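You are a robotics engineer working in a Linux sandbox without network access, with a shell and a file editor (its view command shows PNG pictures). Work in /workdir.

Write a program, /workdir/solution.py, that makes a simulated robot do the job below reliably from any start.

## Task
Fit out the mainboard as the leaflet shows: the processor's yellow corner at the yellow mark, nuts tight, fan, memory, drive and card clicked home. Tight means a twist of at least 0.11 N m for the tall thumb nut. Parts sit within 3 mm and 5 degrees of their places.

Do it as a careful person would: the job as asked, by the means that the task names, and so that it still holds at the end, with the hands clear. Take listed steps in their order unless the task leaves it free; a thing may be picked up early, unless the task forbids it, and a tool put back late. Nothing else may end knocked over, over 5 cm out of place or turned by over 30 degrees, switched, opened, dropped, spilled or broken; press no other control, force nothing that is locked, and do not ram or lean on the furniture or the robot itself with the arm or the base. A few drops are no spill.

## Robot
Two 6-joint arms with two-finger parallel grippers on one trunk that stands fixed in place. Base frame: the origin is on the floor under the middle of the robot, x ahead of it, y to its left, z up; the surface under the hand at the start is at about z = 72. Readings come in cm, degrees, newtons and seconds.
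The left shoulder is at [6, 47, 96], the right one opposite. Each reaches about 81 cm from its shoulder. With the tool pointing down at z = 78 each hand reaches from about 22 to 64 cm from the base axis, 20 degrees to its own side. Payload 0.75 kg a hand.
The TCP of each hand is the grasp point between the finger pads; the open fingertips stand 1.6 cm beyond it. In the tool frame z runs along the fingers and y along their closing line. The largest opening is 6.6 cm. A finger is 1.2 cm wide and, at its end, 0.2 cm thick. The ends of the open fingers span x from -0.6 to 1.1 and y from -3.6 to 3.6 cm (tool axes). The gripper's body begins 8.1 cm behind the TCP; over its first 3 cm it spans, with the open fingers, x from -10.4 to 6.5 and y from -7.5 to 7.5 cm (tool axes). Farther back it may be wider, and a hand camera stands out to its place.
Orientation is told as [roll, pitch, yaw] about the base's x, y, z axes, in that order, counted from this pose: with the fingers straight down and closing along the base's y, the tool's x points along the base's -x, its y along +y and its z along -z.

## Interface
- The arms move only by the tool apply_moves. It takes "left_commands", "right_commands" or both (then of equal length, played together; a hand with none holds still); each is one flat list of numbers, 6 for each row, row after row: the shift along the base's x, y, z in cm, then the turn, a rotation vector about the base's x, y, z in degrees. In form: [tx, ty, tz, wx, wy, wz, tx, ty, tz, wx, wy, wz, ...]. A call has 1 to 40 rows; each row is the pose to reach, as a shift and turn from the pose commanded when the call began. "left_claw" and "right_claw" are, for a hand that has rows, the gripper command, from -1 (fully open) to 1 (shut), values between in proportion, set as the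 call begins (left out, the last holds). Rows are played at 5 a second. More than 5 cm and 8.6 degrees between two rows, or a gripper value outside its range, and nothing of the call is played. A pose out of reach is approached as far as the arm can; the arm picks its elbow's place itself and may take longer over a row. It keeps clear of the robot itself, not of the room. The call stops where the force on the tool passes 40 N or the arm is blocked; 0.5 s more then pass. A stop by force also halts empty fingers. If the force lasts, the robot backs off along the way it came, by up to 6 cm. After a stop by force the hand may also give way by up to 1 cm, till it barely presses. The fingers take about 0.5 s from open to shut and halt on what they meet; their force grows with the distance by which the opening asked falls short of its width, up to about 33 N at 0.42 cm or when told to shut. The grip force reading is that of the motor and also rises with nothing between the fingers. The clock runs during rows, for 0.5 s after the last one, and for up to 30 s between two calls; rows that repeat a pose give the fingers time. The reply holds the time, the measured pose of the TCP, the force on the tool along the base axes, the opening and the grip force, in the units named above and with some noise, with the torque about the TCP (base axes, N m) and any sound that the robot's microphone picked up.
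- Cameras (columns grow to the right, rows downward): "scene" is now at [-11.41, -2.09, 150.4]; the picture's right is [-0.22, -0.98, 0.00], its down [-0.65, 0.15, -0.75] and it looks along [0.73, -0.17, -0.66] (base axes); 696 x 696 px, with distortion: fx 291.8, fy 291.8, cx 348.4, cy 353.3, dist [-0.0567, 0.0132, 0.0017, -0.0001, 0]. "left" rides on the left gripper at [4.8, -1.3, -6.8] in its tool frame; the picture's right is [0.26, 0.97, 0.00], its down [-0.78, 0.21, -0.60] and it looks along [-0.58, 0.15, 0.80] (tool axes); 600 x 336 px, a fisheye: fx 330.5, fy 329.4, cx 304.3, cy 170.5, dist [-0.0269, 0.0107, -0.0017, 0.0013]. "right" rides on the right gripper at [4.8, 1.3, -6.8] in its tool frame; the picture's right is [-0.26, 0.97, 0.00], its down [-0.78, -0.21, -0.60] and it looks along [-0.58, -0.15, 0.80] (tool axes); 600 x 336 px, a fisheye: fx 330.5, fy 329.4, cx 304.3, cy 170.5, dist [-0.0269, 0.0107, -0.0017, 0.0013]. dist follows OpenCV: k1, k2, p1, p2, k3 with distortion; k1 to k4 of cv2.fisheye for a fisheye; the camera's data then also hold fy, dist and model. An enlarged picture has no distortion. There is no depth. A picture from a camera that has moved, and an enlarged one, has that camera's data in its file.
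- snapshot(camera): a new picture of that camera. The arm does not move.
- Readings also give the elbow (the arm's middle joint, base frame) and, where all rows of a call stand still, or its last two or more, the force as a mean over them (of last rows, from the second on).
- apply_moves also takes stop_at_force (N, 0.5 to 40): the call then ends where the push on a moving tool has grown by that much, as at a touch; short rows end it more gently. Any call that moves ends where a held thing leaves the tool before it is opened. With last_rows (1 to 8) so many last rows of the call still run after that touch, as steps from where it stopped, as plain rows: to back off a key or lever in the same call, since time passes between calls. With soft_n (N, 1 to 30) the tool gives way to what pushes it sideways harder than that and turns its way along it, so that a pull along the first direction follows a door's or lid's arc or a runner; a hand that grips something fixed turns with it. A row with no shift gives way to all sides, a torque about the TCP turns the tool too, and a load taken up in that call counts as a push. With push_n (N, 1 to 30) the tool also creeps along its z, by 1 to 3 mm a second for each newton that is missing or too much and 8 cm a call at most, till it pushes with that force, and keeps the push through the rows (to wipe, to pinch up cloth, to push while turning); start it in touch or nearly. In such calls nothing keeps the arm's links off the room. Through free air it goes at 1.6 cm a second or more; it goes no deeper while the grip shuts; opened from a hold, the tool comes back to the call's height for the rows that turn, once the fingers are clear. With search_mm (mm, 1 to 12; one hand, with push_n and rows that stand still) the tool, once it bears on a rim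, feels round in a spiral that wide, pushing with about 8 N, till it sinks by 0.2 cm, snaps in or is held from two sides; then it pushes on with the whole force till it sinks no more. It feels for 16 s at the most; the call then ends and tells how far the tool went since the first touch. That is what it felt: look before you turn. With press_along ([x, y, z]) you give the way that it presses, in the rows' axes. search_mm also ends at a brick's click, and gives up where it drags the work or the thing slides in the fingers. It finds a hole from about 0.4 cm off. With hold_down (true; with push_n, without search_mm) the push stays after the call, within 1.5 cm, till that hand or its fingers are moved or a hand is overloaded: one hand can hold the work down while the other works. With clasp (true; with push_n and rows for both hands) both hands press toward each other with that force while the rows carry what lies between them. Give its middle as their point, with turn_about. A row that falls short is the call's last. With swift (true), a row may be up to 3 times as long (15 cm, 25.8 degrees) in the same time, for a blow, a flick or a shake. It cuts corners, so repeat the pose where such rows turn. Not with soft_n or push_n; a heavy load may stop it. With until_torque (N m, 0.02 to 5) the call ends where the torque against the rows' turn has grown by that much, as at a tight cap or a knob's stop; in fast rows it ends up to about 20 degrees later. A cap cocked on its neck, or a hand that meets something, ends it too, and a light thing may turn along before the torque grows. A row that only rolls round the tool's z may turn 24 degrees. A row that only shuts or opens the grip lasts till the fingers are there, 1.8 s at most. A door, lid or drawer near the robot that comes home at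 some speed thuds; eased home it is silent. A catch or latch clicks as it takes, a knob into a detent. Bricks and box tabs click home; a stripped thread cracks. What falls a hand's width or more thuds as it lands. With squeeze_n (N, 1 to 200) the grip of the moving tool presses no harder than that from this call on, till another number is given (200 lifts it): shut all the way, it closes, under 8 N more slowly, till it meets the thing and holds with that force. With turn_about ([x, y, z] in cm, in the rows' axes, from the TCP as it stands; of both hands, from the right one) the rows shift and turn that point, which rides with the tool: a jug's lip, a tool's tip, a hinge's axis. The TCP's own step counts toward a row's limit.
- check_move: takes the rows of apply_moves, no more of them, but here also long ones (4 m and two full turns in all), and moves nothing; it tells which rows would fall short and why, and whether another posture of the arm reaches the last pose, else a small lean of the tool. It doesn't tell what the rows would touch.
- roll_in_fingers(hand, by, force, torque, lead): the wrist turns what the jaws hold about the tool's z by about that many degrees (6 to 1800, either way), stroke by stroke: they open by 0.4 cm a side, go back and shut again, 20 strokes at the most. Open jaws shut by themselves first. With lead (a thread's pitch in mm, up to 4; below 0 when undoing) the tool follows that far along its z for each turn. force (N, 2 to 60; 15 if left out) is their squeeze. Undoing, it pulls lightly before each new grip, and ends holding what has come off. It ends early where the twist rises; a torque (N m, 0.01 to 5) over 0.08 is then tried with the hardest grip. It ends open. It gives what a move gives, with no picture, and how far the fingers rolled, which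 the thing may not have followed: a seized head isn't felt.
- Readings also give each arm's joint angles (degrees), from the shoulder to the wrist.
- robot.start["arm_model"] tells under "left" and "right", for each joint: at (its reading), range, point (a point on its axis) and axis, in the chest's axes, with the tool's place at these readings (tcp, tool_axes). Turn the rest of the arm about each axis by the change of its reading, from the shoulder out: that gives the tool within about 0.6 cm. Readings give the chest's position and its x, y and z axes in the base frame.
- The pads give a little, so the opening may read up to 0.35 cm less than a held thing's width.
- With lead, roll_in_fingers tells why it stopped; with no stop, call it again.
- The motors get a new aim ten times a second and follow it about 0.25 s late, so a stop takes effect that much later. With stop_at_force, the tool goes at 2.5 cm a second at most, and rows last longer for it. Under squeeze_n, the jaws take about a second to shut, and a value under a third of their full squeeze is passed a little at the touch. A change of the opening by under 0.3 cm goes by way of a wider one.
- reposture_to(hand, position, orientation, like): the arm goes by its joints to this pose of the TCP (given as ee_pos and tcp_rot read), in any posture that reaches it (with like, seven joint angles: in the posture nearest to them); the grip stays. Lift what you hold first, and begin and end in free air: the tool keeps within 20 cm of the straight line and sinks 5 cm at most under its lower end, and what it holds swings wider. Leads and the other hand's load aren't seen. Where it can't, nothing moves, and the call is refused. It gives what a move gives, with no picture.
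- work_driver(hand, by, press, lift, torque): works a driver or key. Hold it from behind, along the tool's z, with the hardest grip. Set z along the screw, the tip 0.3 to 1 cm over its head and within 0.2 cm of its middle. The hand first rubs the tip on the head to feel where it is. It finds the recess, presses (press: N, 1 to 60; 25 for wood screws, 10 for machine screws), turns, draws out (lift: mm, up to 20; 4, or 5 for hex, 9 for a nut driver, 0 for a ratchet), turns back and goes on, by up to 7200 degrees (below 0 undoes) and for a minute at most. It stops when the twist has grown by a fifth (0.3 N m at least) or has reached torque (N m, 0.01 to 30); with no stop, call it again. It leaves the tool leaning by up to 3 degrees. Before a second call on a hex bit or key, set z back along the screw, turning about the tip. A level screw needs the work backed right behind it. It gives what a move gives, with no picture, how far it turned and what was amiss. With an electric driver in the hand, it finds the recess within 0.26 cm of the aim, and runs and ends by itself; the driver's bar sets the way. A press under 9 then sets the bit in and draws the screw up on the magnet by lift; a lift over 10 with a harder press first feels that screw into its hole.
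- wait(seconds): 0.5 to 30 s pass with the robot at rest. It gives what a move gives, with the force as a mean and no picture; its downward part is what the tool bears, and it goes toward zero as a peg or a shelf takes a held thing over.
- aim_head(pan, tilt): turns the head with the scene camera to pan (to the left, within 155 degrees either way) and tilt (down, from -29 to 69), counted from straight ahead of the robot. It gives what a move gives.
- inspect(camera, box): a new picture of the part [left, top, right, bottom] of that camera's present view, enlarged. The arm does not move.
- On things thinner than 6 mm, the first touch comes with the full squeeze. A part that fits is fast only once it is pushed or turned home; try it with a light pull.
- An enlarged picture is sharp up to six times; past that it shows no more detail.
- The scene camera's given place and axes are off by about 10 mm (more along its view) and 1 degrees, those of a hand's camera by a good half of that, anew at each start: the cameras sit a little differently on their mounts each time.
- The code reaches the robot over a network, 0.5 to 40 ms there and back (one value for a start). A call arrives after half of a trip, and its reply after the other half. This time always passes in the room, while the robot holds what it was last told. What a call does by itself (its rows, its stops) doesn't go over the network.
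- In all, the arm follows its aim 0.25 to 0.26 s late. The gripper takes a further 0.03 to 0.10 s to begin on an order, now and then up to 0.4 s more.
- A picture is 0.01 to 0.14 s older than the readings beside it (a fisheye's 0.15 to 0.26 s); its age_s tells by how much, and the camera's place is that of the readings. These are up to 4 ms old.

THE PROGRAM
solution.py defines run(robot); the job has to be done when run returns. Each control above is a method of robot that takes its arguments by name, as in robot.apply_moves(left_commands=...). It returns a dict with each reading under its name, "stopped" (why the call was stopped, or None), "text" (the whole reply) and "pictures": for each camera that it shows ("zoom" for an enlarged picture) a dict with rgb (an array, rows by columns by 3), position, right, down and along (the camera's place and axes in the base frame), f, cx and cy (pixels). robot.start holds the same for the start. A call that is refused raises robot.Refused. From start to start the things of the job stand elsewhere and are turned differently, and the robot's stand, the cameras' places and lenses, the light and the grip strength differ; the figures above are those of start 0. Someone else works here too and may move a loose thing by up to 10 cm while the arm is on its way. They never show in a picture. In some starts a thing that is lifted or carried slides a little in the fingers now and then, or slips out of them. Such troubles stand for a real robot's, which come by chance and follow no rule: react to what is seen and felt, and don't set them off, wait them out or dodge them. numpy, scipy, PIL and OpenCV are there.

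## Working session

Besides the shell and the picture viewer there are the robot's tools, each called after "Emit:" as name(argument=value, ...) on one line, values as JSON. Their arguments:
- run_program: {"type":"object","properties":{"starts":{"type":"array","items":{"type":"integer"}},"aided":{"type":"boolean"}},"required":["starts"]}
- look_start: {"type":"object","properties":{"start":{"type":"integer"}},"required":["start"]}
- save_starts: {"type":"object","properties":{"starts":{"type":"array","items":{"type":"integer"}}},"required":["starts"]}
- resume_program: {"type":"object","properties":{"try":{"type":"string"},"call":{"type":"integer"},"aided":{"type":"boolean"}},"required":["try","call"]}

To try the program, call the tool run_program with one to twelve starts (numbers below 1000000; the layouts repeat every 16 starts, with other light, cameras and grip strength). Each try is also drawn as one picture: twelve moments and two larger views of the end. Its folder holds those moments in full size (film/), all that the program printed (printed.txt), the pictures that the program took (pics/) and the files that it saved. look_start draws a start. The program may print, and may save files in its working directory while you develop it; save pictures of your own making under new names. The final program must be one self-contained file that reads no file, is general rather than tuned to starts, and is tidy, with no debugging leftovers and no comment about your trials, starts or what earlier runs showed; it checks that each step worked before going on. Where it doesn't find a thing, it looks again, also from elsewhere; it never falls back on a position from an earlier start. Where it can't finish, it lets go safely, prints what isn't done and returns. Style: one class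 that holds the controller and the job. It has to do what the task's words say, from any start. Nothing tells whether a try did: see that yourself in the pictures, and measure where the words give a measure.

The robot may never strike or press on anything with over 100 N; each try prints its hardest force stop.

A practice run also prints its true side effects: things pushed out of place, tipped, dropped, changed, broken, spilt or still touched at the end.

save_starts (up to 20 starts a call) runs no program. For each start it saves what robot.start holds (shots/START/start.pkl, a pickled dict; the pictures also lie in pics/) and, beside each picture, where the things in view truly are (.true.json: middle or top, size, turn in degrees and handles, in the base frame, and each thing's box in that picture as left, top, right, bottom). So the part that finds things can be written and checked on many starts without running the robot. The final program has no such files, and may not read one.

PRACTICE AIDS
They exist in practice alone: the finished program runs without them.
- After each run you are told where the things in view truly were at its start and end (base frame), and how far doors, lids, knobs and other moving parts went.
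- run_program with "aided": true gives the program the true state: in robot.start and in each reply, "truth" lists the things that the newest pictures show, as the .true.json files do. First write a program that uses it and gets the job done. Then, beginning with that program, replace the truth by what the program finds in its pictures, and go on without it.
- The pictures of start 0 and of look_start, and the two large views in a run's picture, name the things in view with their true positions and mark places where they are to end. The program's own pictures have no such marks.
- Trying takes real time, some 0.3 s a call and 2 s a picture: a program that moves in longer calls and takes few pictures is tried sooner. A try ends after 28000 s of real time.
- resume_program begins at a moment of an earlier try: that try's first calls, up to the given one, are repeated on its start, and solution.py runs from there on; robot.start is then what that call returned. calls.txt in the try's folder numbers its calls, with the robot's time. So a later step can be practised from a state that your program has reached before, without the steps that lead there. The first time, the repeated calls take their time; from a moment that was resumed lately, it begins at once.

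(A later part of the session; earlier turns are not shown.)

```bash
cd /workdir; ls runs | tail -20; grep -v "    follow" runs/042*/log.txt | cut -c1-170 | grep -v "learn\|took over\|stroke " | head -150
```

```text
028_start26
028_start27
028_start28
028_start29
028_start30
028_start31
029_start3
030_start3
031_start3
032_start3
033_start3
034_start3
035_start3
036_start3
037_start3
038_start3
039_start3
040_start33
041_start34
042_start43
[0 0s] wall 04:43:53
[4 6s] board 0.2822776582680841
[7 6s] search processor [-3.  29.   1.2] 1 0.31
[7 6s] found [-3.33 19.02  2.24] [-0.06 -0.55 -0.19]
[7 6s] search heatsink [-3.  29.   1.2] 1 0.37
[7 6s] found [ 1.85 40.18  1.08] [ -1.89  18.21 165.79]
[7 6s] search nut [-3.  29.   1.2] 1 0.5
[7 6s] found [-12.68  26.33   1.2 ] [-0.09  0.11 -0.26]
[7 6s] search nut [-3.  29.   1.2] 1 0.46
[7 6s] found [-9.66 37.33  1.2 ] [-0.08  0.04  0.87]
[7 6s] search nut [-3.  29.   1.2] 1 0.43
[7 6s] found [-9.46 21.23  1.2 ] [-0.04 -0.03 -0.14]
[7 6s] search nut [-3.  29.   1.2] 1 0.42
[7 6s] found [-7.97 15.42  1.2 ] [-0.06  0.03  0.02]
[7 6s] search fan [-3.  29.   1.2] 1 0.31
[7 6s] found [ 3.56 19.72  1.2 ] [-0.04 -0.06 21.1 ]
[7 6s] search stick [ -3.  -29.    1.2] 1 0.41
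[7 6s] found [-10.33 -23.5    1.2 ] [ -0.    -0.   -90.07]
[7 6s] search stick [ -3.  -29.    1.2] 1 0.38
[7 6s] found [ -5.31 -23.51   1.2 ] [ -0.    -0.   -90.08]
[7 6s] search drive [ -3.  -29.    1.2] 1 0.37
[7 6s] found [ -7.8  -35.02   1.2 ] [0.   0.   1.93]
[7 6s] search card [ -3.  -29.    1.2] 1 0.07
[7 6s] search card [ -3.  -29.    1.2] 2 0.12
[7 6s] search card [ -3.  -29.    1.2] 12 0.21
[7 6s] found [ -0.19 -33.59   3.76] [-113.98   -2.15 -111.28]
[20 66s] checkpoint processor
[20 66s] PLAN processor left 7.4 pitch -10 0 skew 0.0 False False
[22 70s] sight processor True [(0.66, 0.22), (0.66, 0.22)] 518 [0.01 0.09 0.15 0.36 1.09 0.23]
[24 73s] sight processor False [(0.59, 0.21), (0.59, 0.21)] 724 [ 0.06 -0.06 -0.02 -0.09 -0.27  0.28]
[25 76s] at grasp [-0.06  0.03  0.05  0.1   0.09  0.02]
[26 77s] gap 3.64 33.4
[28 80s] sight processor False [(0.58, 0.16), (0.58, 0.16)] 670 [ 0.02 -0.01 -0.06 -0.15 -2.19 -0.6 ]
[29 82s] apply_moves ['stopped in row 9 (left hand): the held thing left the tool; the commanded pose is now the measured one']
[30 83s] MISHAP stopped in row 9 (left hand): the held thing left the tool; the commanded pose is now the measured one
[37 91s] search processor [-3.   0.   1.2] 1 0.06
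[37 91s] search processor [-3.   0.   1.2] 0 0.0
[37 91s] search processor [-3.   0.   1.2] 4 0.14
[37 91s] search processor [-3.  29.   1.2] 1 0.37
[37 91s] found [-4.99 17.88  2.05] [  1.31 -26.48  11.54]
[37 91s] search card [ -3.  -29.    1.2] 1 0.05
[37 91s] search card [ -3.  -29.    1.2] 2 0.18
[37 91s] search card [ -3.  -29.    1.2] 12 0.17
[37 91s] search card [-3.   0.   1.2] 1 0.0
[37 91s] search card [-3.   0.   1.2] 2 0.07
[37 91s] search card [-3.   0.   1.2] 12 0.14
[37 91s] search card [-3.  29.   1.2] 1 0.0
[37 91s] search card [-3.  29.   1.2] 2 0.02
[37 91s] search card [-3.  29.   1.2] 12 0.16
[38 91s] search card [ -0.19 -33.59   1.2 ] 1 0.05
[38 91s] search card [ -0.19 -33.59   1.2 ] 2 0.13
[38 91s] search card [ -0.19 -33.59   1.2 ] 12 0.12
[40 154s] search card [ -0.19 -33.59   1.2 ] 1 0.0
[40 154s] search card [ -0.19 -33.59   1.2 ] 2 0.26
[40 154s] found [ -0.   -33.34   3.38] [-115.34   -1.76 -117.48]
[40 154s] PLAN processor left 7.5 pitch 5 0 skew 0.0 False False
[43 168s] sight processor True [(0.83, 0.29), (0.83, 0.29)] 475 [-0.12  0.05  0.11  0.84  0.98  0.53]
[45 172s] sight processor False [(0.71, 0.25), (0.71, 0.24)] 686 [ 0.07  0.04  0.04 -1.24 -0.01 -0.43]
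[46 175s] at grasp [-0.15  0.06 -0.01  0.02  0.2  -0.13]
[47 176s] gap 3.63 32.8
[49 178s] sight processor False [(0.73, 0.23), (0.73, 0.24)] 737 [-0.07  0.02 -0.06  1.16 -0.17 -0.16]
[51 182s] sight processor False [(0.7, 0.35), (0.7, 0.35)] 736 [-0.   -0.01  0.03 -0.43 -0.68  0.08]
[56 190s] sight processor False [(0.44, 0.16), (0.69, 0.3)] 684 [  0.02   0.01   0.16  10.   -13.22   0.23]
[56 190s] settled [ 0.13  0.27 -0.45 -9.64 13.14 -0.19]
[56 190s] checkpoint lined
[57 193s] down 1 [-0.01  0.74 -0.85  1.54  0.04 -0.04] [-6.9, 2.0, 15.9]
[61 198s] sight processor False [(0.78, 0.29), (0.77, 0.29)] 690 [-0.02  0.1  -0.68 -0.56 -2.22 -0.76]
[61 198s] PLAN processor right 2.8 pitch 20 0 skew 0.0 True False
[64 212s] sight processor True [(0.91, 0.29), (0.91, 0.29)] 429 [-0.09 -0.08 -0.11  1.66  1.37 -0.24]
[66 215s] sight processor False [(0.86, 0.33), (0.86, 0.33)] 644 [-0.01 -0.04 -0.09  0.11 -0.71 -0.04]
[67 218s] at grasp [-0.08 -0.07 -0.06 -0.03  0.1  -0.21]
[68 220s] gap 3.63 32.8
[70 222s] sight processor False [(0.79, 0.29), (0.79, 0.29)] 600 [ 0.06  0.06 -0.    0.76  1.2  -0.14]
[72 226s] sight processor True [(0.83, 0.22), (0.83, 0.22)] 599 [ 0.    0.    0.02 -1.03 -0.08 -0.01]
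[74 230s] sight processor True [(0.77, 0.2), (0.77, 0.2)] 601 [-0.    0.   -0.01  0.36 -0.18 -0.03]
[74 230s] settled [ 0.15  0.03  0.35 -0.16 -0.04  0.04]
[74 230s] checkpoint lined
[75 233s] down 1 [-0.03 -0.09 -0.02 -0.24  0.09 -0.12] [-2.8, -0.1, 3.7]
[77 234s] sight processor True [(0.87, 0.24), (0.87, 0.24)] 594 [-0.    0.01  0.02  0.32  0.29 -0.08]
[77 234s] sits [ 0.03  0.06  0.07  0.4   0.28 -0.04]
[81 239s] sight processor True [(0.88, 0.3), (0.88, 0.3)] 644 [-0.01 -0.04 -0.13 -1.35 -0.88  0.28]
[81 239s] sits [ 0.02  0.03 -0.03 -0.96 -0.61  0.23]
[81 239s] checkpoint heatsink
[81 239s] PLAN heatsink left 14.1 pitch -35 0 skew 0.0 True (np.int64(35), np.float64(-1.4))
[84 253s] sight heatsink False [(0.74, 0.2), (0.74, 0.2)] 586 [-0.05 -0.06 -0.02 -0.72 -0.32  0.21]
[86 255s] sight heatsink False [(0.69, 0.31), (0.62, 0.29)] 1313 [ 0.1  -0.06  0.04  0.39  0.06  0.11]
[87 259s] at grasp [ 0.03 -0.09  0.11 -0.15 -0.3   0.17]
[88 260s] gap 5.53 33.8
[89 262s] apply_moves ['stopped in row 9 (left hand): the held thing left the tool; the commanded pose is now the measured one']
[90 263s] MISHAP stopped in row 9 (left hand): the held thing left the tool; the commanded pose is now the measured one
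[97 270s] search heatsink [-3.  29.   1.2] 1 0.33
[97 270s] found [ 1.95 40.1   1.07] [ -2.4   18.22 165.45]
[97 270s] search nut [-3.  29.   1.2] 1 0.08
[97 270s] search nut [-3.  29.   1.2] 1 0.22
[97 270s] found [-8.17 16.78  1.65] [ 103.8    24.69 -119.1 ]
[97 270s] search card [ -3.  -29.    1.2] 1 0.05
[97 270s] search card [ -3.  -29.    1.2] 2 0.17
[97 270s] search card [ -3.  -29.    1.2] 12 0.11
[97 270s] search card [-3.   0.   1.2] 1 0.0
[97 270s] search card [-3.   0.   1.2] 2 0.04
[97 270s] search card [-3.   0.   1.2] 12 0.15
[97 270s] search card [-3.  29.   1.2] 1 0.0
[97 270s] search card [-3.  29.   1.2] 2 0.03
[97 270s] search card [-3.  29.   1.2] 12 0.17
[98 270s] search card [ -0.   -33.34   1.2 ] 1 0.07
[98 270s] search card [ -0.   -33.34   1.2 ] 2 0.12
[98 270s] search card [ -0.   -33.34   1.2 ] 12 0.12
[100 333s] search card [ -0.   -33.34   1.2 ] 1 0.0
[100 333s] search card [ -0.   -33.34   1.2 ] 2 0.29
[100 333s] found [ -0.08 -33.4    3.37] [-113.92   -1.18 -117.85]
[100 333s] PLAN heatsink left 14.1 pitch -35 0 skew 0.0 True (np.int64(35), np.float64(-1.4))
[103 345s] sight heatsink False [(0.74, 0.24), (0.74, 0.25)] 569 [-0.03 -0.13  0.02 -1.11 -0.18  0.29]
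[105 347s] sight heatsink False [(0.73, 0.27), (0.69, 0.25)] 1295 [ 0.03 -0.05  0.02  0.52  0.41 -0.09]
[107 352s] at grasp [ 0.07 -0.17 -0.03 -0.23 -0.2  -0.06]
[108 354s] gap 5.55 33.4
[110 356s] sight heatsink False [(0.7, 0.26), (0.7, 0.26)] 1119 [-0.03 -0.    0.07  0.39 -0.03  0.13]
[112 364s] sight heatsink False [(0.6, 0.13), (0.6, 0.15)] 1084 [-0.01 -0.06 -0.02 -0.23 -0.23 -0.3 ]
[114 370s] sight heatsink True [(0.78, 0.28), (0.78, 0.28)] 598 [ 0.04  0.06 -0.21  0.54  0.22 -0.19]
[116 373s] sight heatsink True [(0.7, 0.3), (0.7, 0.3)] 937 [ 0.03 -0.08 -0.07 -0.39 -0.44 -0.08]
[118 376s] sight heatsink True [(0.77, 0.32), (0.77, 0.32)] 1324 [-0.2   0.03 -0.06 -0.69 -0.18  0.2 ]
[119 380s] at grasp [-0.08 -0.11 -0.   -0.08 -0.01 -0.04]
[120 381s] gap 5.52 33.2
[124 389s] sight heatsink True [(0.71, 0.24), (0.72, 0.25)] 711 [-0.   -0.01  0.06 -0.38 -0.29 -0.1 ]
[126 393s] sight heatsink True [(0.74, 0.28), (0.74, 0.3)] 1041 [ 0.   -0.    0.02  0.43  0.04 -0.04]
[128 396s] sight heatsink True [(0.69, 0.29), (0.7, 0.29)] 1166 [-0.    0.   -0.    0.07  0.03 -0.02]
[128 396s] settled [ 0.05 -0.04 -0.01  0.   -0.16  0.06]
[128 396s] checkpoint lined
[129 400s] down 1 [-0.06 -0.06 -0.04 -0.2   0.31 -0.26] [-3.0, -1.7, 2.7]
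[131 401s] sight heatsink True [(0.75, 0.3), (0.71, 0.3)] 1183 [ 0.03 -0.04 -0.12 -1.16 -0.32 -0.22]
[131 401s] sits [ 0.09 -0.06 -0.11 -1.07 -0.52 -0.16]
[135 407s] sight heatsink True [(0.75, 0.27), (0.75, 0.26)] 1345 [-0.02  0.03  0.02  1.3   0.58  0.25]
[135 407s] sits [ 0.06  0.01 -0.05  0.25  0.04  0.12]
[135 407s] checkpoint nut
[135 407s] PLAN nut right 4.2 pitch 30 0 skew 0.0 True False
[137 419s] sight nut True [(0.64, 0.16), (0.64, 0.16)] 188 [ 0.14  0.16  0.27  4.24 -6.74  2.08]
[137 419s] PLAN nut left 5.2 pitch -40 0 skew 0.0 True False
[140 435s] sight nut False [(0.78, 0.51), (0.77, 0.49)] 231 [ 0.03  0.14  0.15  0.04  0.04 -0.28]
[142 438s] sight nut False [(0.7, 0.38), (0.71, 0.38)] 404 [-0.2  -0.14  0.07 -0.14  0.31 -0.39]
[143 440s] at grasp [-0.03 -0.04  0.02 -0.1   0.1   0.02]
[144 441s] gap 1.49 32.8
[146 444s] sight nut False [(0.71, 0.25), (0.71, 0.25)] 358 [ 0.01  0.    0.01 -0.26 -0.64 -0.29]
[148 449s] sight nut True [(0.71, 0.26), (0.71, 0.26)] 352 [-0.03  0.04 -0.   -0.27 -0.24  0.02]
[150 452s] sight nut True [(0.69, 0.25), (0.7, 0.26)] 358 [-0.01  0.01  0.01  0.11 -0.02 -0.11]
[150 452s] settled [ 0.11  0.25 -0.02  0.33  0.34  0.4 ]
[150 452s] checkpoint lined
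[151 455s] down 1 [ 0.02  0.04 -0.06  0.02  0.19 -0.02] [-6.3, 4.7, 5.8]
[153 456s] sight nut True [(0.7, 0.22), (0.7, 0.22)] 351 [ 0.02 -0.02 -0.01 -0.3  -0.29 -0.04]
[153 456s] sits [-0.03 -0.    0.05 -0.08 -0.05  0.02]
[157 461s] sight nut True [(0.67, 0.32), (0.67, 0.32)] 404 [ 0.01 -0.01 -0.04  0.38  0.19 -0.32]
[157 461s] sits [-0.   -0.02  0.02  0.26  0.09 -0.3 ]
```

```bash
cd /workdir; grep -v "    follow" runs/042*/log.txt | cut -c1-200 | grep -v "learn\|took over\|search " | sed -n '120,330p'
```

```text
[203 526s] stroke 39 twist 0.099 0.181 astray [-0.15  0.03 -0.22] [0.01 0.01 0.18] [0.26 0.06 0.  ] 1.46 32.9 
[206 529s] stroke 39 twist 0.091 0.181 astray [-0.16  0.16 -0.15] [-0.03 -0.01  0.14] [0.29 0.05 0.  ] 1.48 32.9 
[209 532s] stroke 39 twist 0.096 0.181 astray [-0.1   0.04 -0.2 ] [0.05 0.06 0.2 ] [0.3  0.05 0.  ] 1.47 33.0 
[213 537s] stroke 39 twist 0.078 0.181 astray [-0.2  -0.   -0.37] [-0.01  0.03 -0.05] [0.33 0.05 0.  ] 1.46 33.0 
[216 540s] stroke 39 twist 0.081 0.181 astray [-0.   -0.    0.08] [-0.04  0.05 -0.15] [0.38 0.05 0.  ] 1.45 32.9 
[219 543s] stroke 39 twist 0.051 0.181 astray [-0.11 -0.05  0.03] [0.08 0.06 0.02] [0.34 0.09 0.  ] 1.46 32.9 
[222 547s] stroke 39 twist 0.154 0.182 astray [-0.01  0.04  0.05] [ 0.02  0.03 -0.05] [0.37 0.08 0.  ] 1.46 33.1 
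[225 550s] stroke 39 twist 0.16 0.18 astray [-0.11  0.06  0.02] [ 0.03  0.03 -0.02] [0.4  0.07 0.  ] 1.45 32.8 
[228 553s] stroke 39 twist 0.049 0.18 astray [-0.09  0.08 -0.03] [-0.03 -0.01 -0.06] [0.41 0.07 0.  ] 1.46 32.8 
[231 556s] stroke 39 twist 0.031 0.182 astray [-0.04 -0.04 -0.  ] [0.04 0.02 0.01] [0.41 0.08 0.  ] 1.47 33.1 
[234 559s] stroke 39 twist 0.016 0.181 astray [-0.13  0.05 -0.07] [0.07 0.05 0.12] [0.42 0.07 0.  ] 1.48 33.0 
[237 562s] stroke 39 twist 0.086 0.18 astray [-0.11  0.1  -0.1 ] [-0.01 -0.    0.08] [0.44 0.06 0.  ] 1.46 32.7 
[240 566s] stroke 39 twist 0.117 0.179 astray [-0.12  0.01 -0.28] [0.03 0.03 0.24] [0.45 0.06 0.  ] 1.48 32.5 
[243 569s] stroke 39 twist 0.042 0.183 astray [ 0.01  0.09 -0.16] [-0.06 -0.06  0.1 ] [0.44 0.06 0.  ] 1.46 33.2 
[246 572s] stroke 39 twist 0.121 0.181 astray [ 0.04  0.04 -0.11] [-0.03 -0.02  0.12] [0.45 0.06 0.  ] 1.48 32.9 
[249 575s] stroke 39 twist 0.094 0.181 astray [ 0.03 -0.1  -0.19] [ 0.03 -0.01  0.13] [0.44 0.07 0.  ] 1.46 33.0 
[252 579s] stroke 39 twist 0.077 0.181 astray [ 0.01 -0.03 -0.21] [0.02 0.01 0.18] [0.44 0.06 0.  ] 1.48 32.9 
[255 582s] stroke 39 twist 0.047 0.184 astray [ 0.02  0.04 -0.17] [-0.09 -0.06 -0.  ] [0.44 0.05 0.  ] 1.48 33.4 
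[258 585s] stroke 39 twist 0.078 0.18 astray [ 0.03  0.05 -0.03] [-0.01 -0.    0.04] [0.44 0.06 0.  ] 1.51 32.8 
[261 588s] stroke 39 twist 0.074 0.181 astray [-0.05 -0.04 -0.12] [0.07 0.05 0.1 ] [0.43 0.06 0.  ] 1.48 33.0 
[264 591s] stroke 39 twist 0.199 0.182 astray [-0.06  0.03 -0.04] [0.05 0.05 0.06] [0.46 0.06 0.  ] 1.47 33.1 
[267 594s] stroke 39 twist 0.163 0.182 astray [-0.02 -0.05 -0.05] [0.02 0.03 0.07] [0.47 0.06 0.  ] 1.46 33.1 
[270 598s] stroke 39 twist 0.093 0.183 astray [-0.11 -0.04 -0.15] [0.04 0.06 0.12] [0.49 0.05 0.  ] 1.46 33.3 
[273 601s] stroke 39 twist 0.108 0.179 astray [-0.03 -0.06 -0.14] [0.08 0.06 0.15] [0.46 0.07 0.  ] 1.47 32.5 
[276 604s] stroke 39 twist 0.077 0.183 astray [-0.16  0.06 -0.15] [ 0.04 -0.    0.12] [0.49 0.06 0.  ] 1.48 33.2 
[279 607s] stroke 39 twist 0.078 0.184 astray [-0.08  0.05 -0.11] [0.05 0.05 0.13] [0.52 0.04 0.  ] 1.47 33.4 
[282 610s] stroke 39 twist 0.061 0.183 astray [-0.03 -0.   -0.16] [0.04 0.04 0.17] [0.51 0.04 0.  ] 1.47 33.2 
[285 614s] stroke 39 twist 0.052 0.18 astray [-0.02  0.   -0.16] [0.02 0.03 0.1 ] [0.51 0.05 0.  ] 1.46 32.7 
[288 617s] stroke 39 twist 0.139 0.18 astray [-0.12 -0.   -0.15] [0.07 0.04 0.12] [0.54 0.04 0.  ] 1.47 32.8 
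[291 620s] stroke 39 twist 0.033 0.184 astray [-0.15 -0.07 -0.28] [0.09 0.05 0.22] [0.52 0.04 0.  ] 1.46 33.4 
[295 626s] stroke 39 twist -0.013 0.178 astray [-0.12 -0.03 -0.36] [-0.08 -0.02 -0.12] [0.57 0.02 0.  ] 1.49 32.4 
[298 629s] stroke 39 twist -0.035 0.181 astray [-0.06 -0.06 -0.09] [0.02 0.06 0.05] [0.57 0.04 0.  ] 1.48 33.0 
[301 632s] stroke 39 twist -0.054 0.179 astray [ 0.02  0.02 -0.03] [0.   0.02 0.07] [0.57 0.05 0.  ] 1.49 32.6 
[304 635s] stroke 39 twist -0.066 0.181 astray [-0.03 -0.   -0.07] [-0.01 -0.02  0.06] [0.57 0.05 0.  ] 1.46 32.9 
[307 639s] stroke 39 twist -0.049 0.18 astray [ 0.   -0.04 -0.06] [-0.01 -0.03 -0.07] [0.56 0.05 0.  ] 1.48 32.7 
[310 642s] stroke 39 twist -0.042 0.181 astray [-0.03 -0.09 -0.05] [0.05 0.03 0.05] [0.55 0.05 0.  ] 1.47 32.9 
[313 645s] stroke 39 twist 0.015 0.181 astray [0.01 0.08 0.05] [-0.02 -0.02 -0.05] [0.56 0.04 0.  ] 1.46 32.9 
[316 648s] stroke 39 twist -0.008 0.18 astray [0.05 0.01 0.07] [-0.02  0.04 -0.03] [0.59 0.04 0.  ] 1.47 32.7 
[319 651s] stroke 39 twist 0.035 0.178 astray [-0.04  0.    0.01] [ 0.01  0.02 -0.02] [0.58 0.05 0.  ] 1.45 32.4 
[322 654s] stroke 39 twist -0.045 0.177 astray [ 0.01 -0.03  0.01] [ 0.03  0.01 -0.05] [0.56 0.06 0.  ] 1.45 32.2 
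[325 658s] stroke 39 twist -0.017 0.183 astray [-0.06  0.09  0.04] [ 0.02  0.03 -0.  ] [0.58 0.05 0.  ] 1.48 33.2 
[328 661s] stroke 39 twist -0.007 0.182 astray [-0.09 -0.03 -0.06] [0.05 0.05 0.06] [0.59 0.05 0.  ] 1.47 33.1 
[331 664s] stroke 39 twist 0.015 0.179 astray [-0.09 -0.02 -0.16] [0.03 0.03 0.13] [0.6  0.05 0.  ] 1.47 32.5 
[334 668s] stroke 39 twist -0.02 0.178 astray [ 0.01  0.06 -0.02] [-0.02  0.   -0.02] [0.62 0.05 0.  ] 1.48 32.4 
[336 671s] stance 20 right [240  33   0] 14.7 [ 38.  59.  52.  17.  40. 150.]
[344 688s] stroke 40 twist 0.376 0.214 astray [-0.09 -0.05 -0.03] [-0.16  0.07 -0.14] [ 0.09 -0.02  0.  ] 1.47 32.8 
[347 692s] stroke 40 twist 0.184 0.212 astray [-0.17 -0.08 -0.05] [-0.1   0.07 -0.04] [0.11 0.04 0.  ] 1.49 32.5 
[350 696s] stroke 40 twist 0.204 0.213 astray [-0.13  0.04 -0.01] [-0.1   0.04 -0.03] [0.14 0.08 0.  ] 1.45 32.7 
[353 700s] stroke 40 twist 0.184 0.217 astray [-0.13  0.01 -0.04] [-0.07  0.04 -0.02] [0.17 0.12 0.  ] 1.43 33.2 
[356 704s] stroke 40 twist 0.332 0.219 astray [-0.17  0.02 -0.07] [-0.08  0.03 -0.03] [0.21 0.14 0.  ] 1.45 33.5 
[359 708s] stroke 40 twist 0.302 0.216 astray [-0.24  0.01 -0.13] [-0.04  0.05  0.01] [0.24 0.17 0.  ] 1.43 33.1 
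[364 716s] stroke 40 twist 0.337 0.216 astray [-0.29 -0.   -0.23] [-0.17  0.   -0.24] [0.28 0.18 0.  ] 1.32 33.1 
[367 720s] stroke 40 twist 0.455 0.213 astray [-0.1   0.02  0.15] [-0.16 -0.05 -0.36] [0.26 0.23 0.  ] 1.26 32.7 
[370 724s] stroke 40 twist 0.373 0.216 astray [-0.13  0.04  0.18] [-0.1  -0.02 -0.37] [0.26 0.27 0.  ] 1.26 33.1 
[373 728s] stroke 40 twist 0.418 0.214 astray [-0.11 -0.05  0.23] [-0.1  -0.05 -0.38] [0.27 0.29 0.  ] 1.23 32.8 
[373 728s] MISHAP the fingers slid off the nut
[376 733s] stance 20 right [240  33   0] 15.2 [ 38.  60.  50.  16.  41. 152.]
[382 741s] stroke 40 twist 0.386 0.217 astray [-0.09 -0.02  0.12] [-0.09  0.12 -0.06] [ 0.11 -0.03  0.  ] 1.47 33.3 
[385 745s] stroke 40 twist 0.289 0.216 astray [-0.06  0.11  0.06] [-0.12  0.01 -0.03] [0.14 0.02 0.  ] 1.5 33.1 
[388 749s] stroke 40 twist 0.539 0.217 astray [-0.05  0.18  0.03] [-0.19 -0.05 -0.1 ] [0.17 0.05 0.  ] 1.47 33.2 
[391 753s] stroke 40 twist 0.349 0.214 astray [-0.11  0.1  -0.02] [-0.11  0.    0.01] [0.19 0.09 0.  ] 1.42 32.8 
[394 757s] stroke 40 twist 0.237 0.217 astray [-0.1   0.12 -0.06] [-0.1  -0.02  0.03] [0.21 0.11 0.  ] 1.47 33.2 
[397 762s] stroke 40 twist 0.167 0.217 astray [-0.19  0.01 -0.22] [-0.09 -0.03  0.04] [0.25 0.13 0.  ] 1.45 33.3 
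[400 765s] stroke 40 twist 0.339 0.215 astray [-0.14  0.22 -0.07] [-0.17 -0.08 -0.07] [0.29 0.13 0.  ] 1.46 33.0 
[403 770s] stroke 40 twist 0.161 0.214 astray [-0.16  0.12 -0.1 ] [-0.08 -0.02  0.01] [0.34 0.15 0.  ] 1.46 32.8 
[406 773s] stroke 40 twist 0.225 0.214 astray [-0.2   0.2  -0.08] [-0.12 -0.09  0.07] [0.4  0.15 0.  ] 1.48 32.8 
[409 777s] stroke 40 twist 0.268 0.216 astray [-0.13  0.08 -0.18] [-0.1  -0.04  0.04] [0.42 0.15 0.  ] 1.47 33.1 
[415 787s] stroke 40 twist 0.495 0.216 astray [-0.3   0.07 -0.36] [-0.12 -0.04 -0.27] [0.43 0.16 0.  ] 1.37 33.1 
[418 791s] stroke 40 twist 0.747 0.219 astray [-0.15  0.06  0.13] [-0.11 -0.07 -0.36] [0.48 0.17 0.  ] 1.39 33.6 
[421 794s] stroke 40 twist 0.939 0.213 astray [-0.31  0.09  0.07] [-0.14 -0.05 -0.39] [0.52 0.17 0.  ] 1.31 32.6 
[426 802s] stroke 40 twist 0.325 0.215 astray [-0.26  0.13  0.2 ] [-0.05 -0.01 -0.14] [0.5 0.2 0. ] 1.34 32.9 
[429 806s] stroke 40 twist 0.228 0.215 astray [-0.05  0.06  0.14] [-0.13 -0.03 -0.27] [0.55 0.2  0.  ] 1.34 33.0 
[432 810s] stroke 40 twist 0.288 0.215 astray [-0.12 -0.    0.11] [-0.12 -0.07 -0.31] [0.56 0.23 0.  ] 1.3 32.9 
[434 814s] stance 20 right [240  33   0] 14.7 [ 38.  59.  52.  16.  40. 152.]
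[440 822s] stroke 40 twist 0.144 0.213 astray [-0.09 -0.04 -0.08] [-0.12  0.05  0.03] [ 0.1  -0.02  0.  ] 1.49 32.6 
[443 826s] stroke 40 twist 0.225 0.215 astray [-0.19  0.06 -0.1 ] [-0.1   0.02 -0.  ] [0.14 0.01 0.  ] 1.49 33.0 
[446 830s] stroke 40 twist 0.316 0.214 astray [-0.26  0.18 -0.08] [-0.08  0.05  0.06] [0.19 0.04 0.  ] 1.49 32.8 
[449 834s] stroke 40 twist 0.226 0.214 astray [-0.15  0.11 -0.11] [-0.09  0.01  0.07] [0.22 0.07 0.  ] 1.46 32.8 
[454 842s] stroke 40 twist 0.242 0.218 astray [-0.28  0.04 -0.25] [-0.06  0.04  0.06] [0.21 0.1  0.  ] 1.49 33.4 
[457 846s] stroke 40 twist 0.317 0.214 astray [-0.08  0.02 -0.11] [-0.05  0.01  0.09] [0.22 0.12 0.  ] 1.48 32.8 
[460 850s] stroke 40 twist 0.35 0.211 astray [-0.05 -0.   -0.15] [-0.04  0.01  0.14] [0.23 0.14 0.  ] 1.48 32.4 
[463 854s] stroke 40 twist 0.345 0.216 astray [-0.06 -0.03 -0.19] [-0.03  0.01  0.13] [0.23 0.15 0.  ] 1.48 33.1 
[466 858s] stroke 40 twist 0.325 0.214 astray [-0.19  0.09 -0.19] [-0.05 -0.03  0.08] [0.25 0.16 0.  ] 1.5 32.8 
[470 864s] stroke 40 twist 0.196 0.212 astray [-0.21 -0.02 -0.36] [-0.07  0.04 -0.11] [0.3  0.15 0.  ] 1.47 32.5 
[473 868s] stroke 40 twist 0.117 0.217 astray [-0.02 -0.08 -0.  ] [-0.05 -0.   -0.04] [0.3  0.18 0.  ] 1.47 33.2 
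[476 872s] stroke 40 twist 0.278 0.219 astray [-0.08 -0.04 -0.05] [-0.06 -0.02 -0.04] [0.32 0.19 0.  ] 1.49 33.5 
[478 875s] tight False 3223.336421792038 [ 0.02  0.1   0.14  0.13  0.11 -0.02 -0.1   0.06]
[478 875s] checkpoint nut
[478 875s] PLAN nut right 5.1 pitch 35 0 skew 0.0 True False
[480 885s] sight nut True [(0.65, 0.15), (0.67, 0.16)] 138 [-0.96 -0.18  0.01  0.15  0.06  2.16]
[482 888s] sight nut False [(0.59, 0.23), (0.59, 0.23)] 345 [-0.   -0.03  0.06  0.13 -0.22 -0.08]
[483 891s] at grasp [-0.01  0.05  0.01  0.04 -0.06 -0.03]
[484 892s] gap 1.5 32.4
[486 894s] sight nut False [(0.64, 0.14), (0.65, 0.16)] 267 [ 0.02 -0.07  0.02 -0.03 -0.32 -1.1 ]
[488 902s] sight nut True [(0.71, 0.06), (0.72, 0.06)] 266 [ 0.06  0.07  0.03  1.17 -0.9  -0.03]
[490 905s] sight nut True [(0.72, 0.14), (0.72, 0.14)] 272 [ 0.01 -0.01  0.   -0.18 -0.19  0.12]
[490 905s] settled [-0.06  0.18  0.12  0.25  0.09  0.12]
[490 905s] checkpoint lined
[491 908s] down 1 [-0.34 -0.11 -0.58 -0.37  0.66  0.41] [1.0, -1.6, 10.6]
[493 909s] sight nut True [(0.69, 0.04), (0.7, 0.04)] 269 [-0.01 -0.01 -0.   -0.17  0.12  0.16]
[493 909s] sits [ 0.33  0.09  0.56  0.31 -0.53 -0.37]
[494 922s] apply_moves ['the right tool went since the first touch: [0.0, -1.24, -1.55]', 'stopped in row 3 (right hand): it sank and bears again, or is held from two sides; the commanded pose is now 
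[497 924s] sight nut True [(0.63, 0.2), (0.65, 0.27)] 266 [-0.02  0.02  0.2   1.13 -0.05  0.24]
[497 924s] sits [ 1.07 -0.75 -1.75  2.74 -2.89 -0.26]
[497 924s] MISHAP the nut doesn't go home
[502 930s] sight nut True [(0.71, 0.2), (0.7, 0.23)] 227 [-0.11  0.29 -0.01  4.41  1.67 -0.05]
[504 933s] sight nut True [(0.67, 0.35), (0.66, 0.33)] 211 [ 0.01  0.    0.01  0.14 -0.21  0.19]
[504 933s] settled [-0.07 -0.04  0.12 -0.21  0.29 -0.14]
[504 933s] checkpoint lined
[505 935s] down 1 [-0.11 -0.12 -0.21 -0.28  0.41 -0.04] [-3.2, -1.3, 4.5]
[507 936s] sight nut True [(0.72, 0.39), (0.71, 0.37)] 219 [-0.03  0.03 -0.01  0.67  0.26 -0.05]
[507 936s] sits [ 0.09  0.17  0.2   0.89 -0.14 -0.05]
[508 942s] apply_moves ['the right tool went since the first touch: [0.21, -0.11, -1.38]', 'stopped in row 3 (right hand): it sank and bears again, or is held from two sides; the commanded pose is now
[511 944s] sight nut True [(0.68, 0.28), (0.68, 0.28)] 214 [ 0.03 -0.01 -0.01 -0.2  -0.38  0.01]
[511 944s] sits [ 0.95  0.34 -1.78  1.88 -2.79 -0.01]
[511 944s] MISHAP the nut doesn't go home
[516 950s] sight nut True [(0.72, 0.28), (0.71, 0.29)] 208 [-0.01  0.03  0.01  0.43  0.22  0.05]
[518 952s] sight nut True [(0.67, 0.3), (0.68, 0.32)] 201 [ 0.    0.02 -0.01  0.28  0.   -0.07]
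[518 952s] settled [-0.13  0.1  -0.18 -0.4   0.3   0.2 ]
[518 952s] checkpoint lined
[519 955s] down 1 [-0.09 -0.2  -0.1  -0.41  0.31  0.12] [-9.5, -4.8, 3.6]
[521 956s] sight nut True [(0.73, 0.34), (0.73, 0.35)] 201 [-0.01  0.01  0.    0.12  0.16  0.02]
[521 956s] sits [ 0.1   0.21  0.12  0.41 -0.09 -0.23]
[522 977s] apply_moves ['the right tool went since the first touch: [-0.11, 0.16, -0.23]']
[525 979s] sight nut True [(0.68, 0.21), (0.72, 0.23)] 246 [ 0.11  0.44  0.17  7.33 -2.26  0.66]
[525 979s] sits [ 1.03  1.25 -1.65 10.21 -5.   -0.05]
[525 979s] MISHAP the nut doesn't go home
[530 995s] down 1 [ 0.05 -0.09 -0.04 -0.22  0.31 -0.14] [-3.9, -7.5, 8.1]
[537 1007s] found [12.4  -7.51  2.11] [28.33 29.83 75.83]
[537 1007s] PLAN nut right 5.1 pitch 35 0 skew 0.0 True False
[539 1045s] sight nut True [(0.68, 0.15), (0.68, 0.15)] 142 [-0.68 -0.2  -0.08  1.47 -0.22  2.8 ]
[541 1048s] sight nut False [(0.63, 0.26), (0.47, 0.18)] 323 [-0.09  0.04  0.12 -0.88 -0.93 -0.  ]
[542 1050s] at grasp [-0.09  0.08 -0.17 -0.03  0.12  0.36]
[543 1051s] gap 1.47 33.0
[545 1054s] sight nut False [(0.7, 0.2), (0.71, 0.2)] 267 [ 0.02  0.01 -0.1  -0.5   1.3   0.22]
[547 1061s] sight nut True [(0.74, 0.04), (0.73, 0.04)] 265 [ 0.02  0.01  0.04  0.29 -0.42 -0.17]
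[549 1064s] sight nut True [(0.72, 0.05), (0.73, 0.05)] 269 [ 0.01  0.   -0.    0.02 -0.12 -0.19]
[549 1064s] settled [-0.17  0.01  0.01 -0.23  0.17  0.14]
[549 1064s] checkpoint lined
[550 1067s] down 1 [-0.26 -0.05 -0.55 -0.43  0.77 -0.17] [2.0, 1.4, 8.0]
[552 1068s] sight nut True [(0.71, 0.04), (0.7, 0.04)] 265 [-0.02 -0.02  0.03 -0.33  0.31 -0.15]
[552 1068s] sits [ 0.22 -0.07  0.56 -0.07 -0.35 -0.02]
[553 1088s] apply_moves ['the right tool went since the first touch: [-0.05, -0.09, -0.38]']
[556 1090s] sight nut True [(0.75, 0.04), (0.74, 0.03)] 260 [ 0.16  0.06  0.27  0.95 -2.29  0.08]
[556 1090s] sits [ 0.89  0.25 -0.41  1.95 -4.29 -0.36]
[556 1090s] MISHAP the nut doesn't go home
[561 1096s] sight nut True [(0.72, 0.04), (0.72, 0.04)] 261 [-0.02  0.02  0.01  0.33  0.21 -0.12]
[563 1099s] sight nut True [(0.71, 0.05), (0.71, 0.05)] 269 [-0.01  0.   -0.    0.07  0.13  0.28]
[563 1099s] settled [-0.09 -0.06 -0.12 -0.35  0.09 -0.29]
[563 1099s] checkpoint lined
[564 1102s] down 1 [-0.09  0.03 -0.56 -0.15  0.49 -0.25] [-11.1, -10.9, 9.1]
[566 1103s] sight nut True [(0.68, 0.03), (0.7, 0.04)] 262 [ 0.03  0.01  0.03  0.14 -0.51  0.03]
[566 1103s] sits [ 0.12 -0.06  0.58  0.23 -1.04  0.22]
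[567 1124s] apply_moves ['the right tool went since the first touch: [0.11, -0.07, -0.39]']
[570 1125s] sight nut True [(0.73, 0.03), (0.73, 0.04)] 273 [ 0.03 -0.    0.15 -0.16  0.72  0.18]
[570 1125s] sits [ 0.83  0.11 -0.48  0.55 -1.81 -2.39]
[570 1125s] MISHAP the nut doesn't go home
[575 1132s] sight nut True [(0.75, 0.03), (0.76, 0.03)] 274 [-0.04 -0.01 -0.01 -0.08  0.6   0.19]
[577 1134s] sight nut True [(0.73, 0.05), (0.74, 0.05)] 280 [-0.    0.01 -0.    0.11  0.06  0.38]
[577 1134s] settled [-0.03 -0.05 -0.14 -0.32 -0.12 -0.25]
[577 1134s] checkpoint lined
[578 1138s] down 1 [ 0.06 -0.11  0.17 -0.03  0.03 -0.05] [-8.1, -7.4, 3.8]
[580 1139s] sight nut True [(0.72, 0.03), (0.75, 0.04)] 261 [ 0.07 -0.01  0.03  0.29 -1.33 -0.19]
[580 1139s] sits [ 0.04  0.02 -0.07  0.26 -1.19 -0.3 ]
[584 1144s] sight nut True [(0.73, 0.07), (0.73, 0.07)] 267 [-0.   -0.03 -0.02 -0.18 -0.1   0.29]
[584 1144s] sits [ 0.03 -0.   -0.09  0.15 -1.24 -0.07]
[584 1144s] checkpoint screw
[584 1144s] stance 161 right [240  18 156] 3.7 [33. 56. 53.  8. 57. -2.]
[584 1144s] stance 70 right [225  15 168] 4.8 [35. 57. 50.  2. 60.  6.]
[584 1144s] stance 40 right [240  18 180] 6.6 [ 33.  56.  53.   8.  57. -26.]
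[584 1144s] stance 20 right [240  18 180] 10.3 [ 33.  56.  53.   8.  57. -26.]
[590 1161s] stroke 321 twist 0.058 0.069 astray [-0.01 -0.08 -0.15] [0.04 0.04 0.17] [-0.01  0.02  0.  ] 1.46 32.7 
[593 1169s] stroke 321 twist 0.103 0.07 astray [ 0.13  0.09 -0.03] [-0.01 -0.06 -0.06] [-0.    0.02  0.  ] 1.47 33.5 
[596 1177s] stroke 321 twist 0.081 0.069 astray [-0.09 -0.01 -0.17] [-0.02  0.06  0.17] [ 0.02 -0.    0.  ] 1.46 32.9 
[599 1185s] stroke 321 twist 0.163 0.069 astray [0.08 0.18 0.04] [-0.14 -0.11 -0.25] [ 0.02 -0.06  0.  ] 1.48 32.8 
[602 1193s] stroke 321 twist 0.159 0.07 astray [-0.01 -0.11  0.03] [ 0.02  0.13 -0.06] [-0.01 -0.07  0.  ] 1.46 33.2 
[605 1201s] stroke 321 twist 0.195 0.07 astray [-0.01  0.23  0.2 ] [-0.06 -0.01 -0.27] [-0.02 -0.09  0.  ] 1.44 33.4 
[608 1209s] stroke 321 twist 0.153 0.07 astray [-0.09  0.16  0.16] [ 0.01  0.12 -0.17] [-0.04 -0.1   0.  ] 1.46 33.5 
[610 1212s] stance 20 right [240  15 216] 11.0 [ 34.  58.  48.   6.  61. -60.]
[616 1227s] stroke 40 twist 0.089 0.049 astray [ 0.17 -0.02  0.03] [-0.03 -0.01 -0.1 ] [-0.04 -0.02  0.  ] 1.46 33.1 
[619 1231s] stroke 40 twist 0.27 0.048 astray [-0.11 -0.21  0.02] [ 0.03  0.16 -0.09] [-0.04 -0.01  0.  ] 1.48 32.7 
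[622 1235s] stroke 40 twist 0.202 0.049 astray [-0.12  0.05  0.04] [-0.    0.04 -0.04] [-0.01  0.01  0.  ] 1.46 33.0 
[625 1239s] stroke 40 twist 0.207 0.048 astray [ 0.   -0.07  0.05] [ 0.02  0.05 -0.09] [-0.01  0.02  0.  ] 1.46 32.9 
[628 1244s] stroke 40 twist 0.257 0.049 astray [-0.16 -0.09  0.04] [ 0.01  0.06 -0.12] [0.   0.02 0.  ] 1.44 33.1 
[631 1247s] stroke 40 twist 0.228 0.049 astray [-0.12 -0.14 -0.04] [ 0.02  0.06 -0.05] [0.05 0.04 0.  ] 1.46 33.4 
[634 1251s] stroke 40 twist 0.246 0.049 astray [-0.15 -0.08  0.01] [ 0.04  0.1  -0.11] [0.08 0.06 0.  ] 1.48 33.5 
[640 1261s] stroke 40 twist 0.175 0.049 astray [-0.2  -0.24 -0.29] [-0.03  0.04  0.01] [0.09 0.05 0.  ] 1.48 33.3 
[643 1265s] stroke 40 twist 0.195 0.049 astray [-0.05 -0.12 -0.22] [ 0.01 -0.    0.11] [0.07 0.06 0.  ] 1.48 33.0 
[646 1269s] stroke 40 twist 0.209 0.048 astray [ 0.01 -0.01 -0.01] [0.01 0.01 0.  ] [0.09 0.06 0.  ] 1.49 32.7 
[649 1273s] stroke 40 twist 0.256 0.048 astray [-0.01 -0.05 -0.11] [-0.01  0.09  0.13] [0.11 0.07 0.  ] 1.46 32.6 
[652 1277s] stroke 40 twist 0.225 0.048 astray [-0.04 -0.06 -0.24] [-0.   -0.02  0.07] [0.09 0.08 0.  ] 1.49 32.7 
[655 1281s] stroke 40 twist 0.283 0.049 astray [-0.05 -0.11 -0.12] [0.02 0.01 0.02] [0.12 0.09 0.  ] 1.5 33.1 
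[658 1285s] stroke 40 twist 0.182 0.048 astray [-0.09 -0.01 -0.05] [-0.02  0.07  0.07] [0.15 0.09 0.  ] 1.51 32.8 
[661 1289s] stroke 40 twist 0.27 0.05 astray [-0.11 -0.03 -0.13] [ 0.01 -0.01  0.05] [0.14 0.11 0.  ] 1.47 33.6 
[664 1293s] stroke 40 twist 0.265 0.049 astray [ 0.04 -0.09 -0.08] [0.01 0.06 0.04] [0.13 0.09 0.  ] 1.46 33.1 
[666 1296s] stance 20 right [240  15 216] 10.9 [ 34.  58.  49.   7.  60. -60.]
[672 1305s] stroke 40 twist 0.204 0.049 astray [0.16 0.09 0.16] [-0.03  0.09 -0.03] [-0.04 -0.02  0.  ] 1.47 33.4 
[675 1309s] stroke 40 twist 0.257 0.048 astray [-0.05  0.15  0.06] [-0.02  0.   -0.12] [-0.08 -0.01  0.  ] 1.44 32.4 
[678 1313s] stroke 40 twist 0.287 0.049 astray [ 0.1  -0.    0.12] [ 0.03  0.09 -0.1 ] [-0.12 -0.02  0.  ] 1.48 33.2 
[680 1317s] tight True 2873.98078964379 [0.18 0.23 0.13 0.22 0.22 0.15 0.21 0.24]
[680 1317s] checkpoint nut
[680 1317s] PLAN nut left 2.7 pitch 25 0 skew 0.0 True False
[683 1326s] sight nut False [(0.79, 0.36), (0.78, 0.35)] 180 [-0.1   0.23 -0.12  2.34  0.87  0.15]
[685 1328s] sight nut False [(0.68, 0.28), (0.71, 0.3)] 232 [-0.11  0.31  0.18  4.24  2.2  -8.26]
[686 1330s] at grasp [ 0.11 -0.09 -0.16 -0.15 -0.21  0.12]
[687 1331s] gap 1.48 33.5
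[689 1334s] sight nut False [(0.68, 0.14), (0.68, 0.14)] 264 [-0.14 -0.08  0.13 -0.22  1.    0.32]
[692 1345s] sight nut True [(0.73, 0.06), (0.74, 0.06)] 264 [ 0.17 -0.12 -0.08 -1.75 -2.55  0.03]
[694 1348s] sight nut True [(0.67, 0.02), (0.68, 0.02)] 270 [ 0.01 -0.02  0.   -0.29 -0.23  0.24]
[694 1348s] settled [ 0.01 -0.01  0.06 -0.01  0.33 -0.01]
[694 1348s] checkpoint lined
```

```bash
cd /workdir; for d in runs/028_* runs/040* runs/041* runs/042*; do echo $d $(grep -h wall $d/log.txt $d/printed.txt 2>/dev/null | tr '\n' ' ') $(stat -c %y $d/printed.txt | cut -c12-19); done; ls runs/042*/ | grep -v "^ov_\|^view_\|^state_"; head -c 1500 runs/042*/calls.txt; ls runs/042*/pics | head; ls runs/042*/pics | wc -l; tail -2 runs/042*/calls.txt | cut -c1-200; cat dev/t28.py dev/t17.py
```

```text
runs/028_start24 00:35:25
runs/028_start25 00:35:26
runs/028_start26 00:36:05
runs/028_start27 00:36:03
runs/028_start28 00:35:25
runs/028_start29 00:36:04
runs/028_start30 00:35:26
runs/028_start31 00:36:02
runs/040_start33 [0 0s] wall 04:35:20 [56 123s] wall 04:38:38 04:38:38
runs/041_start34 [0 0s] wall 04:39:32 [62 137s] wall 04:42:43 04:42:43
runs/042_start43 [0 0s] wall 04:43:53 [1026 2261s] wall 05:59:26 05:59:26
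calls.txt
film
film.png
log.pkl
log.txt
pics
printed.txt
solution.py
1 1.1 s reposture_to
2 1.8 s reposture_to
3 5.8 s apply_moves
4 5.8 s snapshot
5 7.9 s inspect
6 8.3 s inspect
7 8.4 s inspect
8 38.4 s snapshot
9 43.2 s apply_moves
10 43.2 s snapshot
11 44.1 s snapshot
12 48.9 s apply_moves
13 48.9 s snapshot
14 49.3 s snapshot
15 53.6 s apply_moves
16 59.8 s apply_moves
17 59.8 s snapshot
18 60.9 s snapshot
19 65.7 s apply_moves
20 65.7 s snapshot
21 70.0 s apply_moves
22 70.0 s snapshot
23 73.2 s apply_moves
24 73.2 s inspect
25 75.8 s apply_moves
26 77.2 s apply_moves
27 79.5 s apply_moves
28 79.5 s inspect
29 82.5 s apply_moves
30 83.2 s reposture_to
31 83.9 s reposture_to
32 85.2 s apply_moves
33 86.0 s reposture_to
34 90.8 s apply_moves
35 90.8 s inspect
36 90.8 s inspect
37 90.8 s inspect
38 120.8 s inspect
39 153.7 s apply_moves
40 153.7 s snapshot
41 162.8 s apply_moves
42 168.4 s apply_moves
43 168.4 s snapshot
44 171.8 s apply_moves
45 171.8 s inspect
46 174.6 s apply_moves
47 175.5 s apply_moves
48 177.9 s apply_moves
49 177.9 s inspect
50 182.0 s apply_moves
51 182.0 s inspect
52 184.8 s apply_moves
53 186.7 s apply_moves
54 188.4 s apply_moves
55 190.1 s apply_moves
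56 190.1 s inspect
57 193.2 s apply_moves
58 194.3 s apply_moves
59 196.0 s apply_moves
60 198.2 s apply_moves
61 198.2 s inspect
62 204.0 s apply_moves
63 212.0 s apply_moves
64 212.0 s snapshot
65 215.4 s apply_moves
66 215.4 s inspect
67 218.1 s apply_moves
68 219.6 s apply_moves
69 221.9 s apply_moves
70 221.9 s inspect
71 226.5 s apply_moves
72 226.5 s inspect000_left.json
000_left.png
000_right.json
000_right.png
000_scene.json
000_scene.png
005_scene.json
005_scene.png
006_zoom.json
006_zoom.png
352
1025 2255.9 s apply_moves
1026 2260.7 s apply_moves
# the survey on stored pictures, then plans
exec(open('/workdir/dev/fake.py').read().split("if __name__")[0])
os.makedirs('/tmp/fake',exist_ok=True); os.chdir('/tmp/fake')
def pic(f): c=json.load(open(f[:-4]+'.json')); c['rgb']=cv2.imread(f)[...,::-1]; return c
for k in map(int,sys.argv[1:]):
    d=glob.glob(f'/workdir/runs/02[78]_start{k}')[0]; R=Fake(k%16); Zs=sorted(glob.glob(d+'/pics/*zoom.png'))
    R.snapshot=lambda camera: dict(pictures={'scene':pic(sorted(glob.glob(d+'/pics/*scene.png'))[-1])})
    R.inspect=lambda camera,box: dict(pictures={'zoom':pic(Zs.pop(0))})
    f=Fitter(Proxy(R)); log=[]; f.say=lambda *a: log.append(a); t0=time.time()
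    b=[t for t in truth_of(k) if t['name']=='test mainboard'][0]['centre']; s=''
    try: f.survey(f.find_board())
    except Exception as e: s+=repr(e)+str(log[-3:])
    sc=[a[-1] for a in log if a[0]=='search']
    for t in f.things:
        if t.pose is None: continue
        C=np.array([np.array(x['centre'])-[b[0],b[1],72] for x in truth_of(k) if KIND.get(x['name'])==t.kind.name]); e=C-place(t.pose,t.form.centre); e=e[np.linalg.norm(e,axis=1).argmin()]
        if np.linalg.norm(e)>.25: s+=f' {t.kind.name} {e}'
    print(k,f'{log[0][1]:.2f}',step_to(inv(f.base),pose((b[0],b[1],72)))[[0,1,5]],sc,s,round(time.time()-t0),flush=True)
    pickle.dump([t.pose for t in f.things],open(f'/workdir/dev/found_{k%16}.pkl','wb'))
exec(open('/workdir/dev/fake.py').read().split("if __name__")[0])
os.makedirs('/tmp/fake',exist_ok=True); os.chdir('/tmp/fake')
for k in map(int,sys.argv[1:]):
    f=aided_start(Proxy(Fake(k))); out=[]; t0=time.time(); f.say=lambda *a:None
    P=pickle.load(open(f'/workdir/dev/found_{k}.pkl','rb'))
    if all(p is not None for p in P):
        for t,p in zip(f.things,P): t.pose=p
    for kind in f.kinds:
        for goal in kind.places:
            s=kind.name[:4]+' '
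            for i in range(3):
                m=f.move=min((f.plan(t,goal) for t in f.things if t.kind is kind and not t.done),key=lambda m:m.cost); t=m.thing
                if np.isinf(m.cost): s+='NONE'; break
                s+=f'{m.hand.side[0]}{m.grasp.pitch}'+(f'/{m.grasp.shift}' if m.grasp.shift else '')+(f'sk{m.skew}' if m.skew else '')+f'({m.cost:.1f})'; t.pose=m.to
                if m.meeting is not None: s+=f'=H{m.regrasp.pitch}/{m.regrasp.shift}'
                if m.last: break
                s+=f'>{m.to[0,3]:.0f},{m.to[1,3]:.0f}>'
            t.pose=goal; t.done=True
            if kind.name=='nut':
                try: h,T=f.stance(t); s+=f'[{h.side[0]}{np.degrees(np.arccos(-T[2,2])):.0f}]'
                except RuntimeError: s+='[NOSTANCE]'
                t.pose=shifted(goal,-.43*Z)
            out.append(s)
    print(k,' | '.join(out),round(time.time()-t0,1),flush=True)
```

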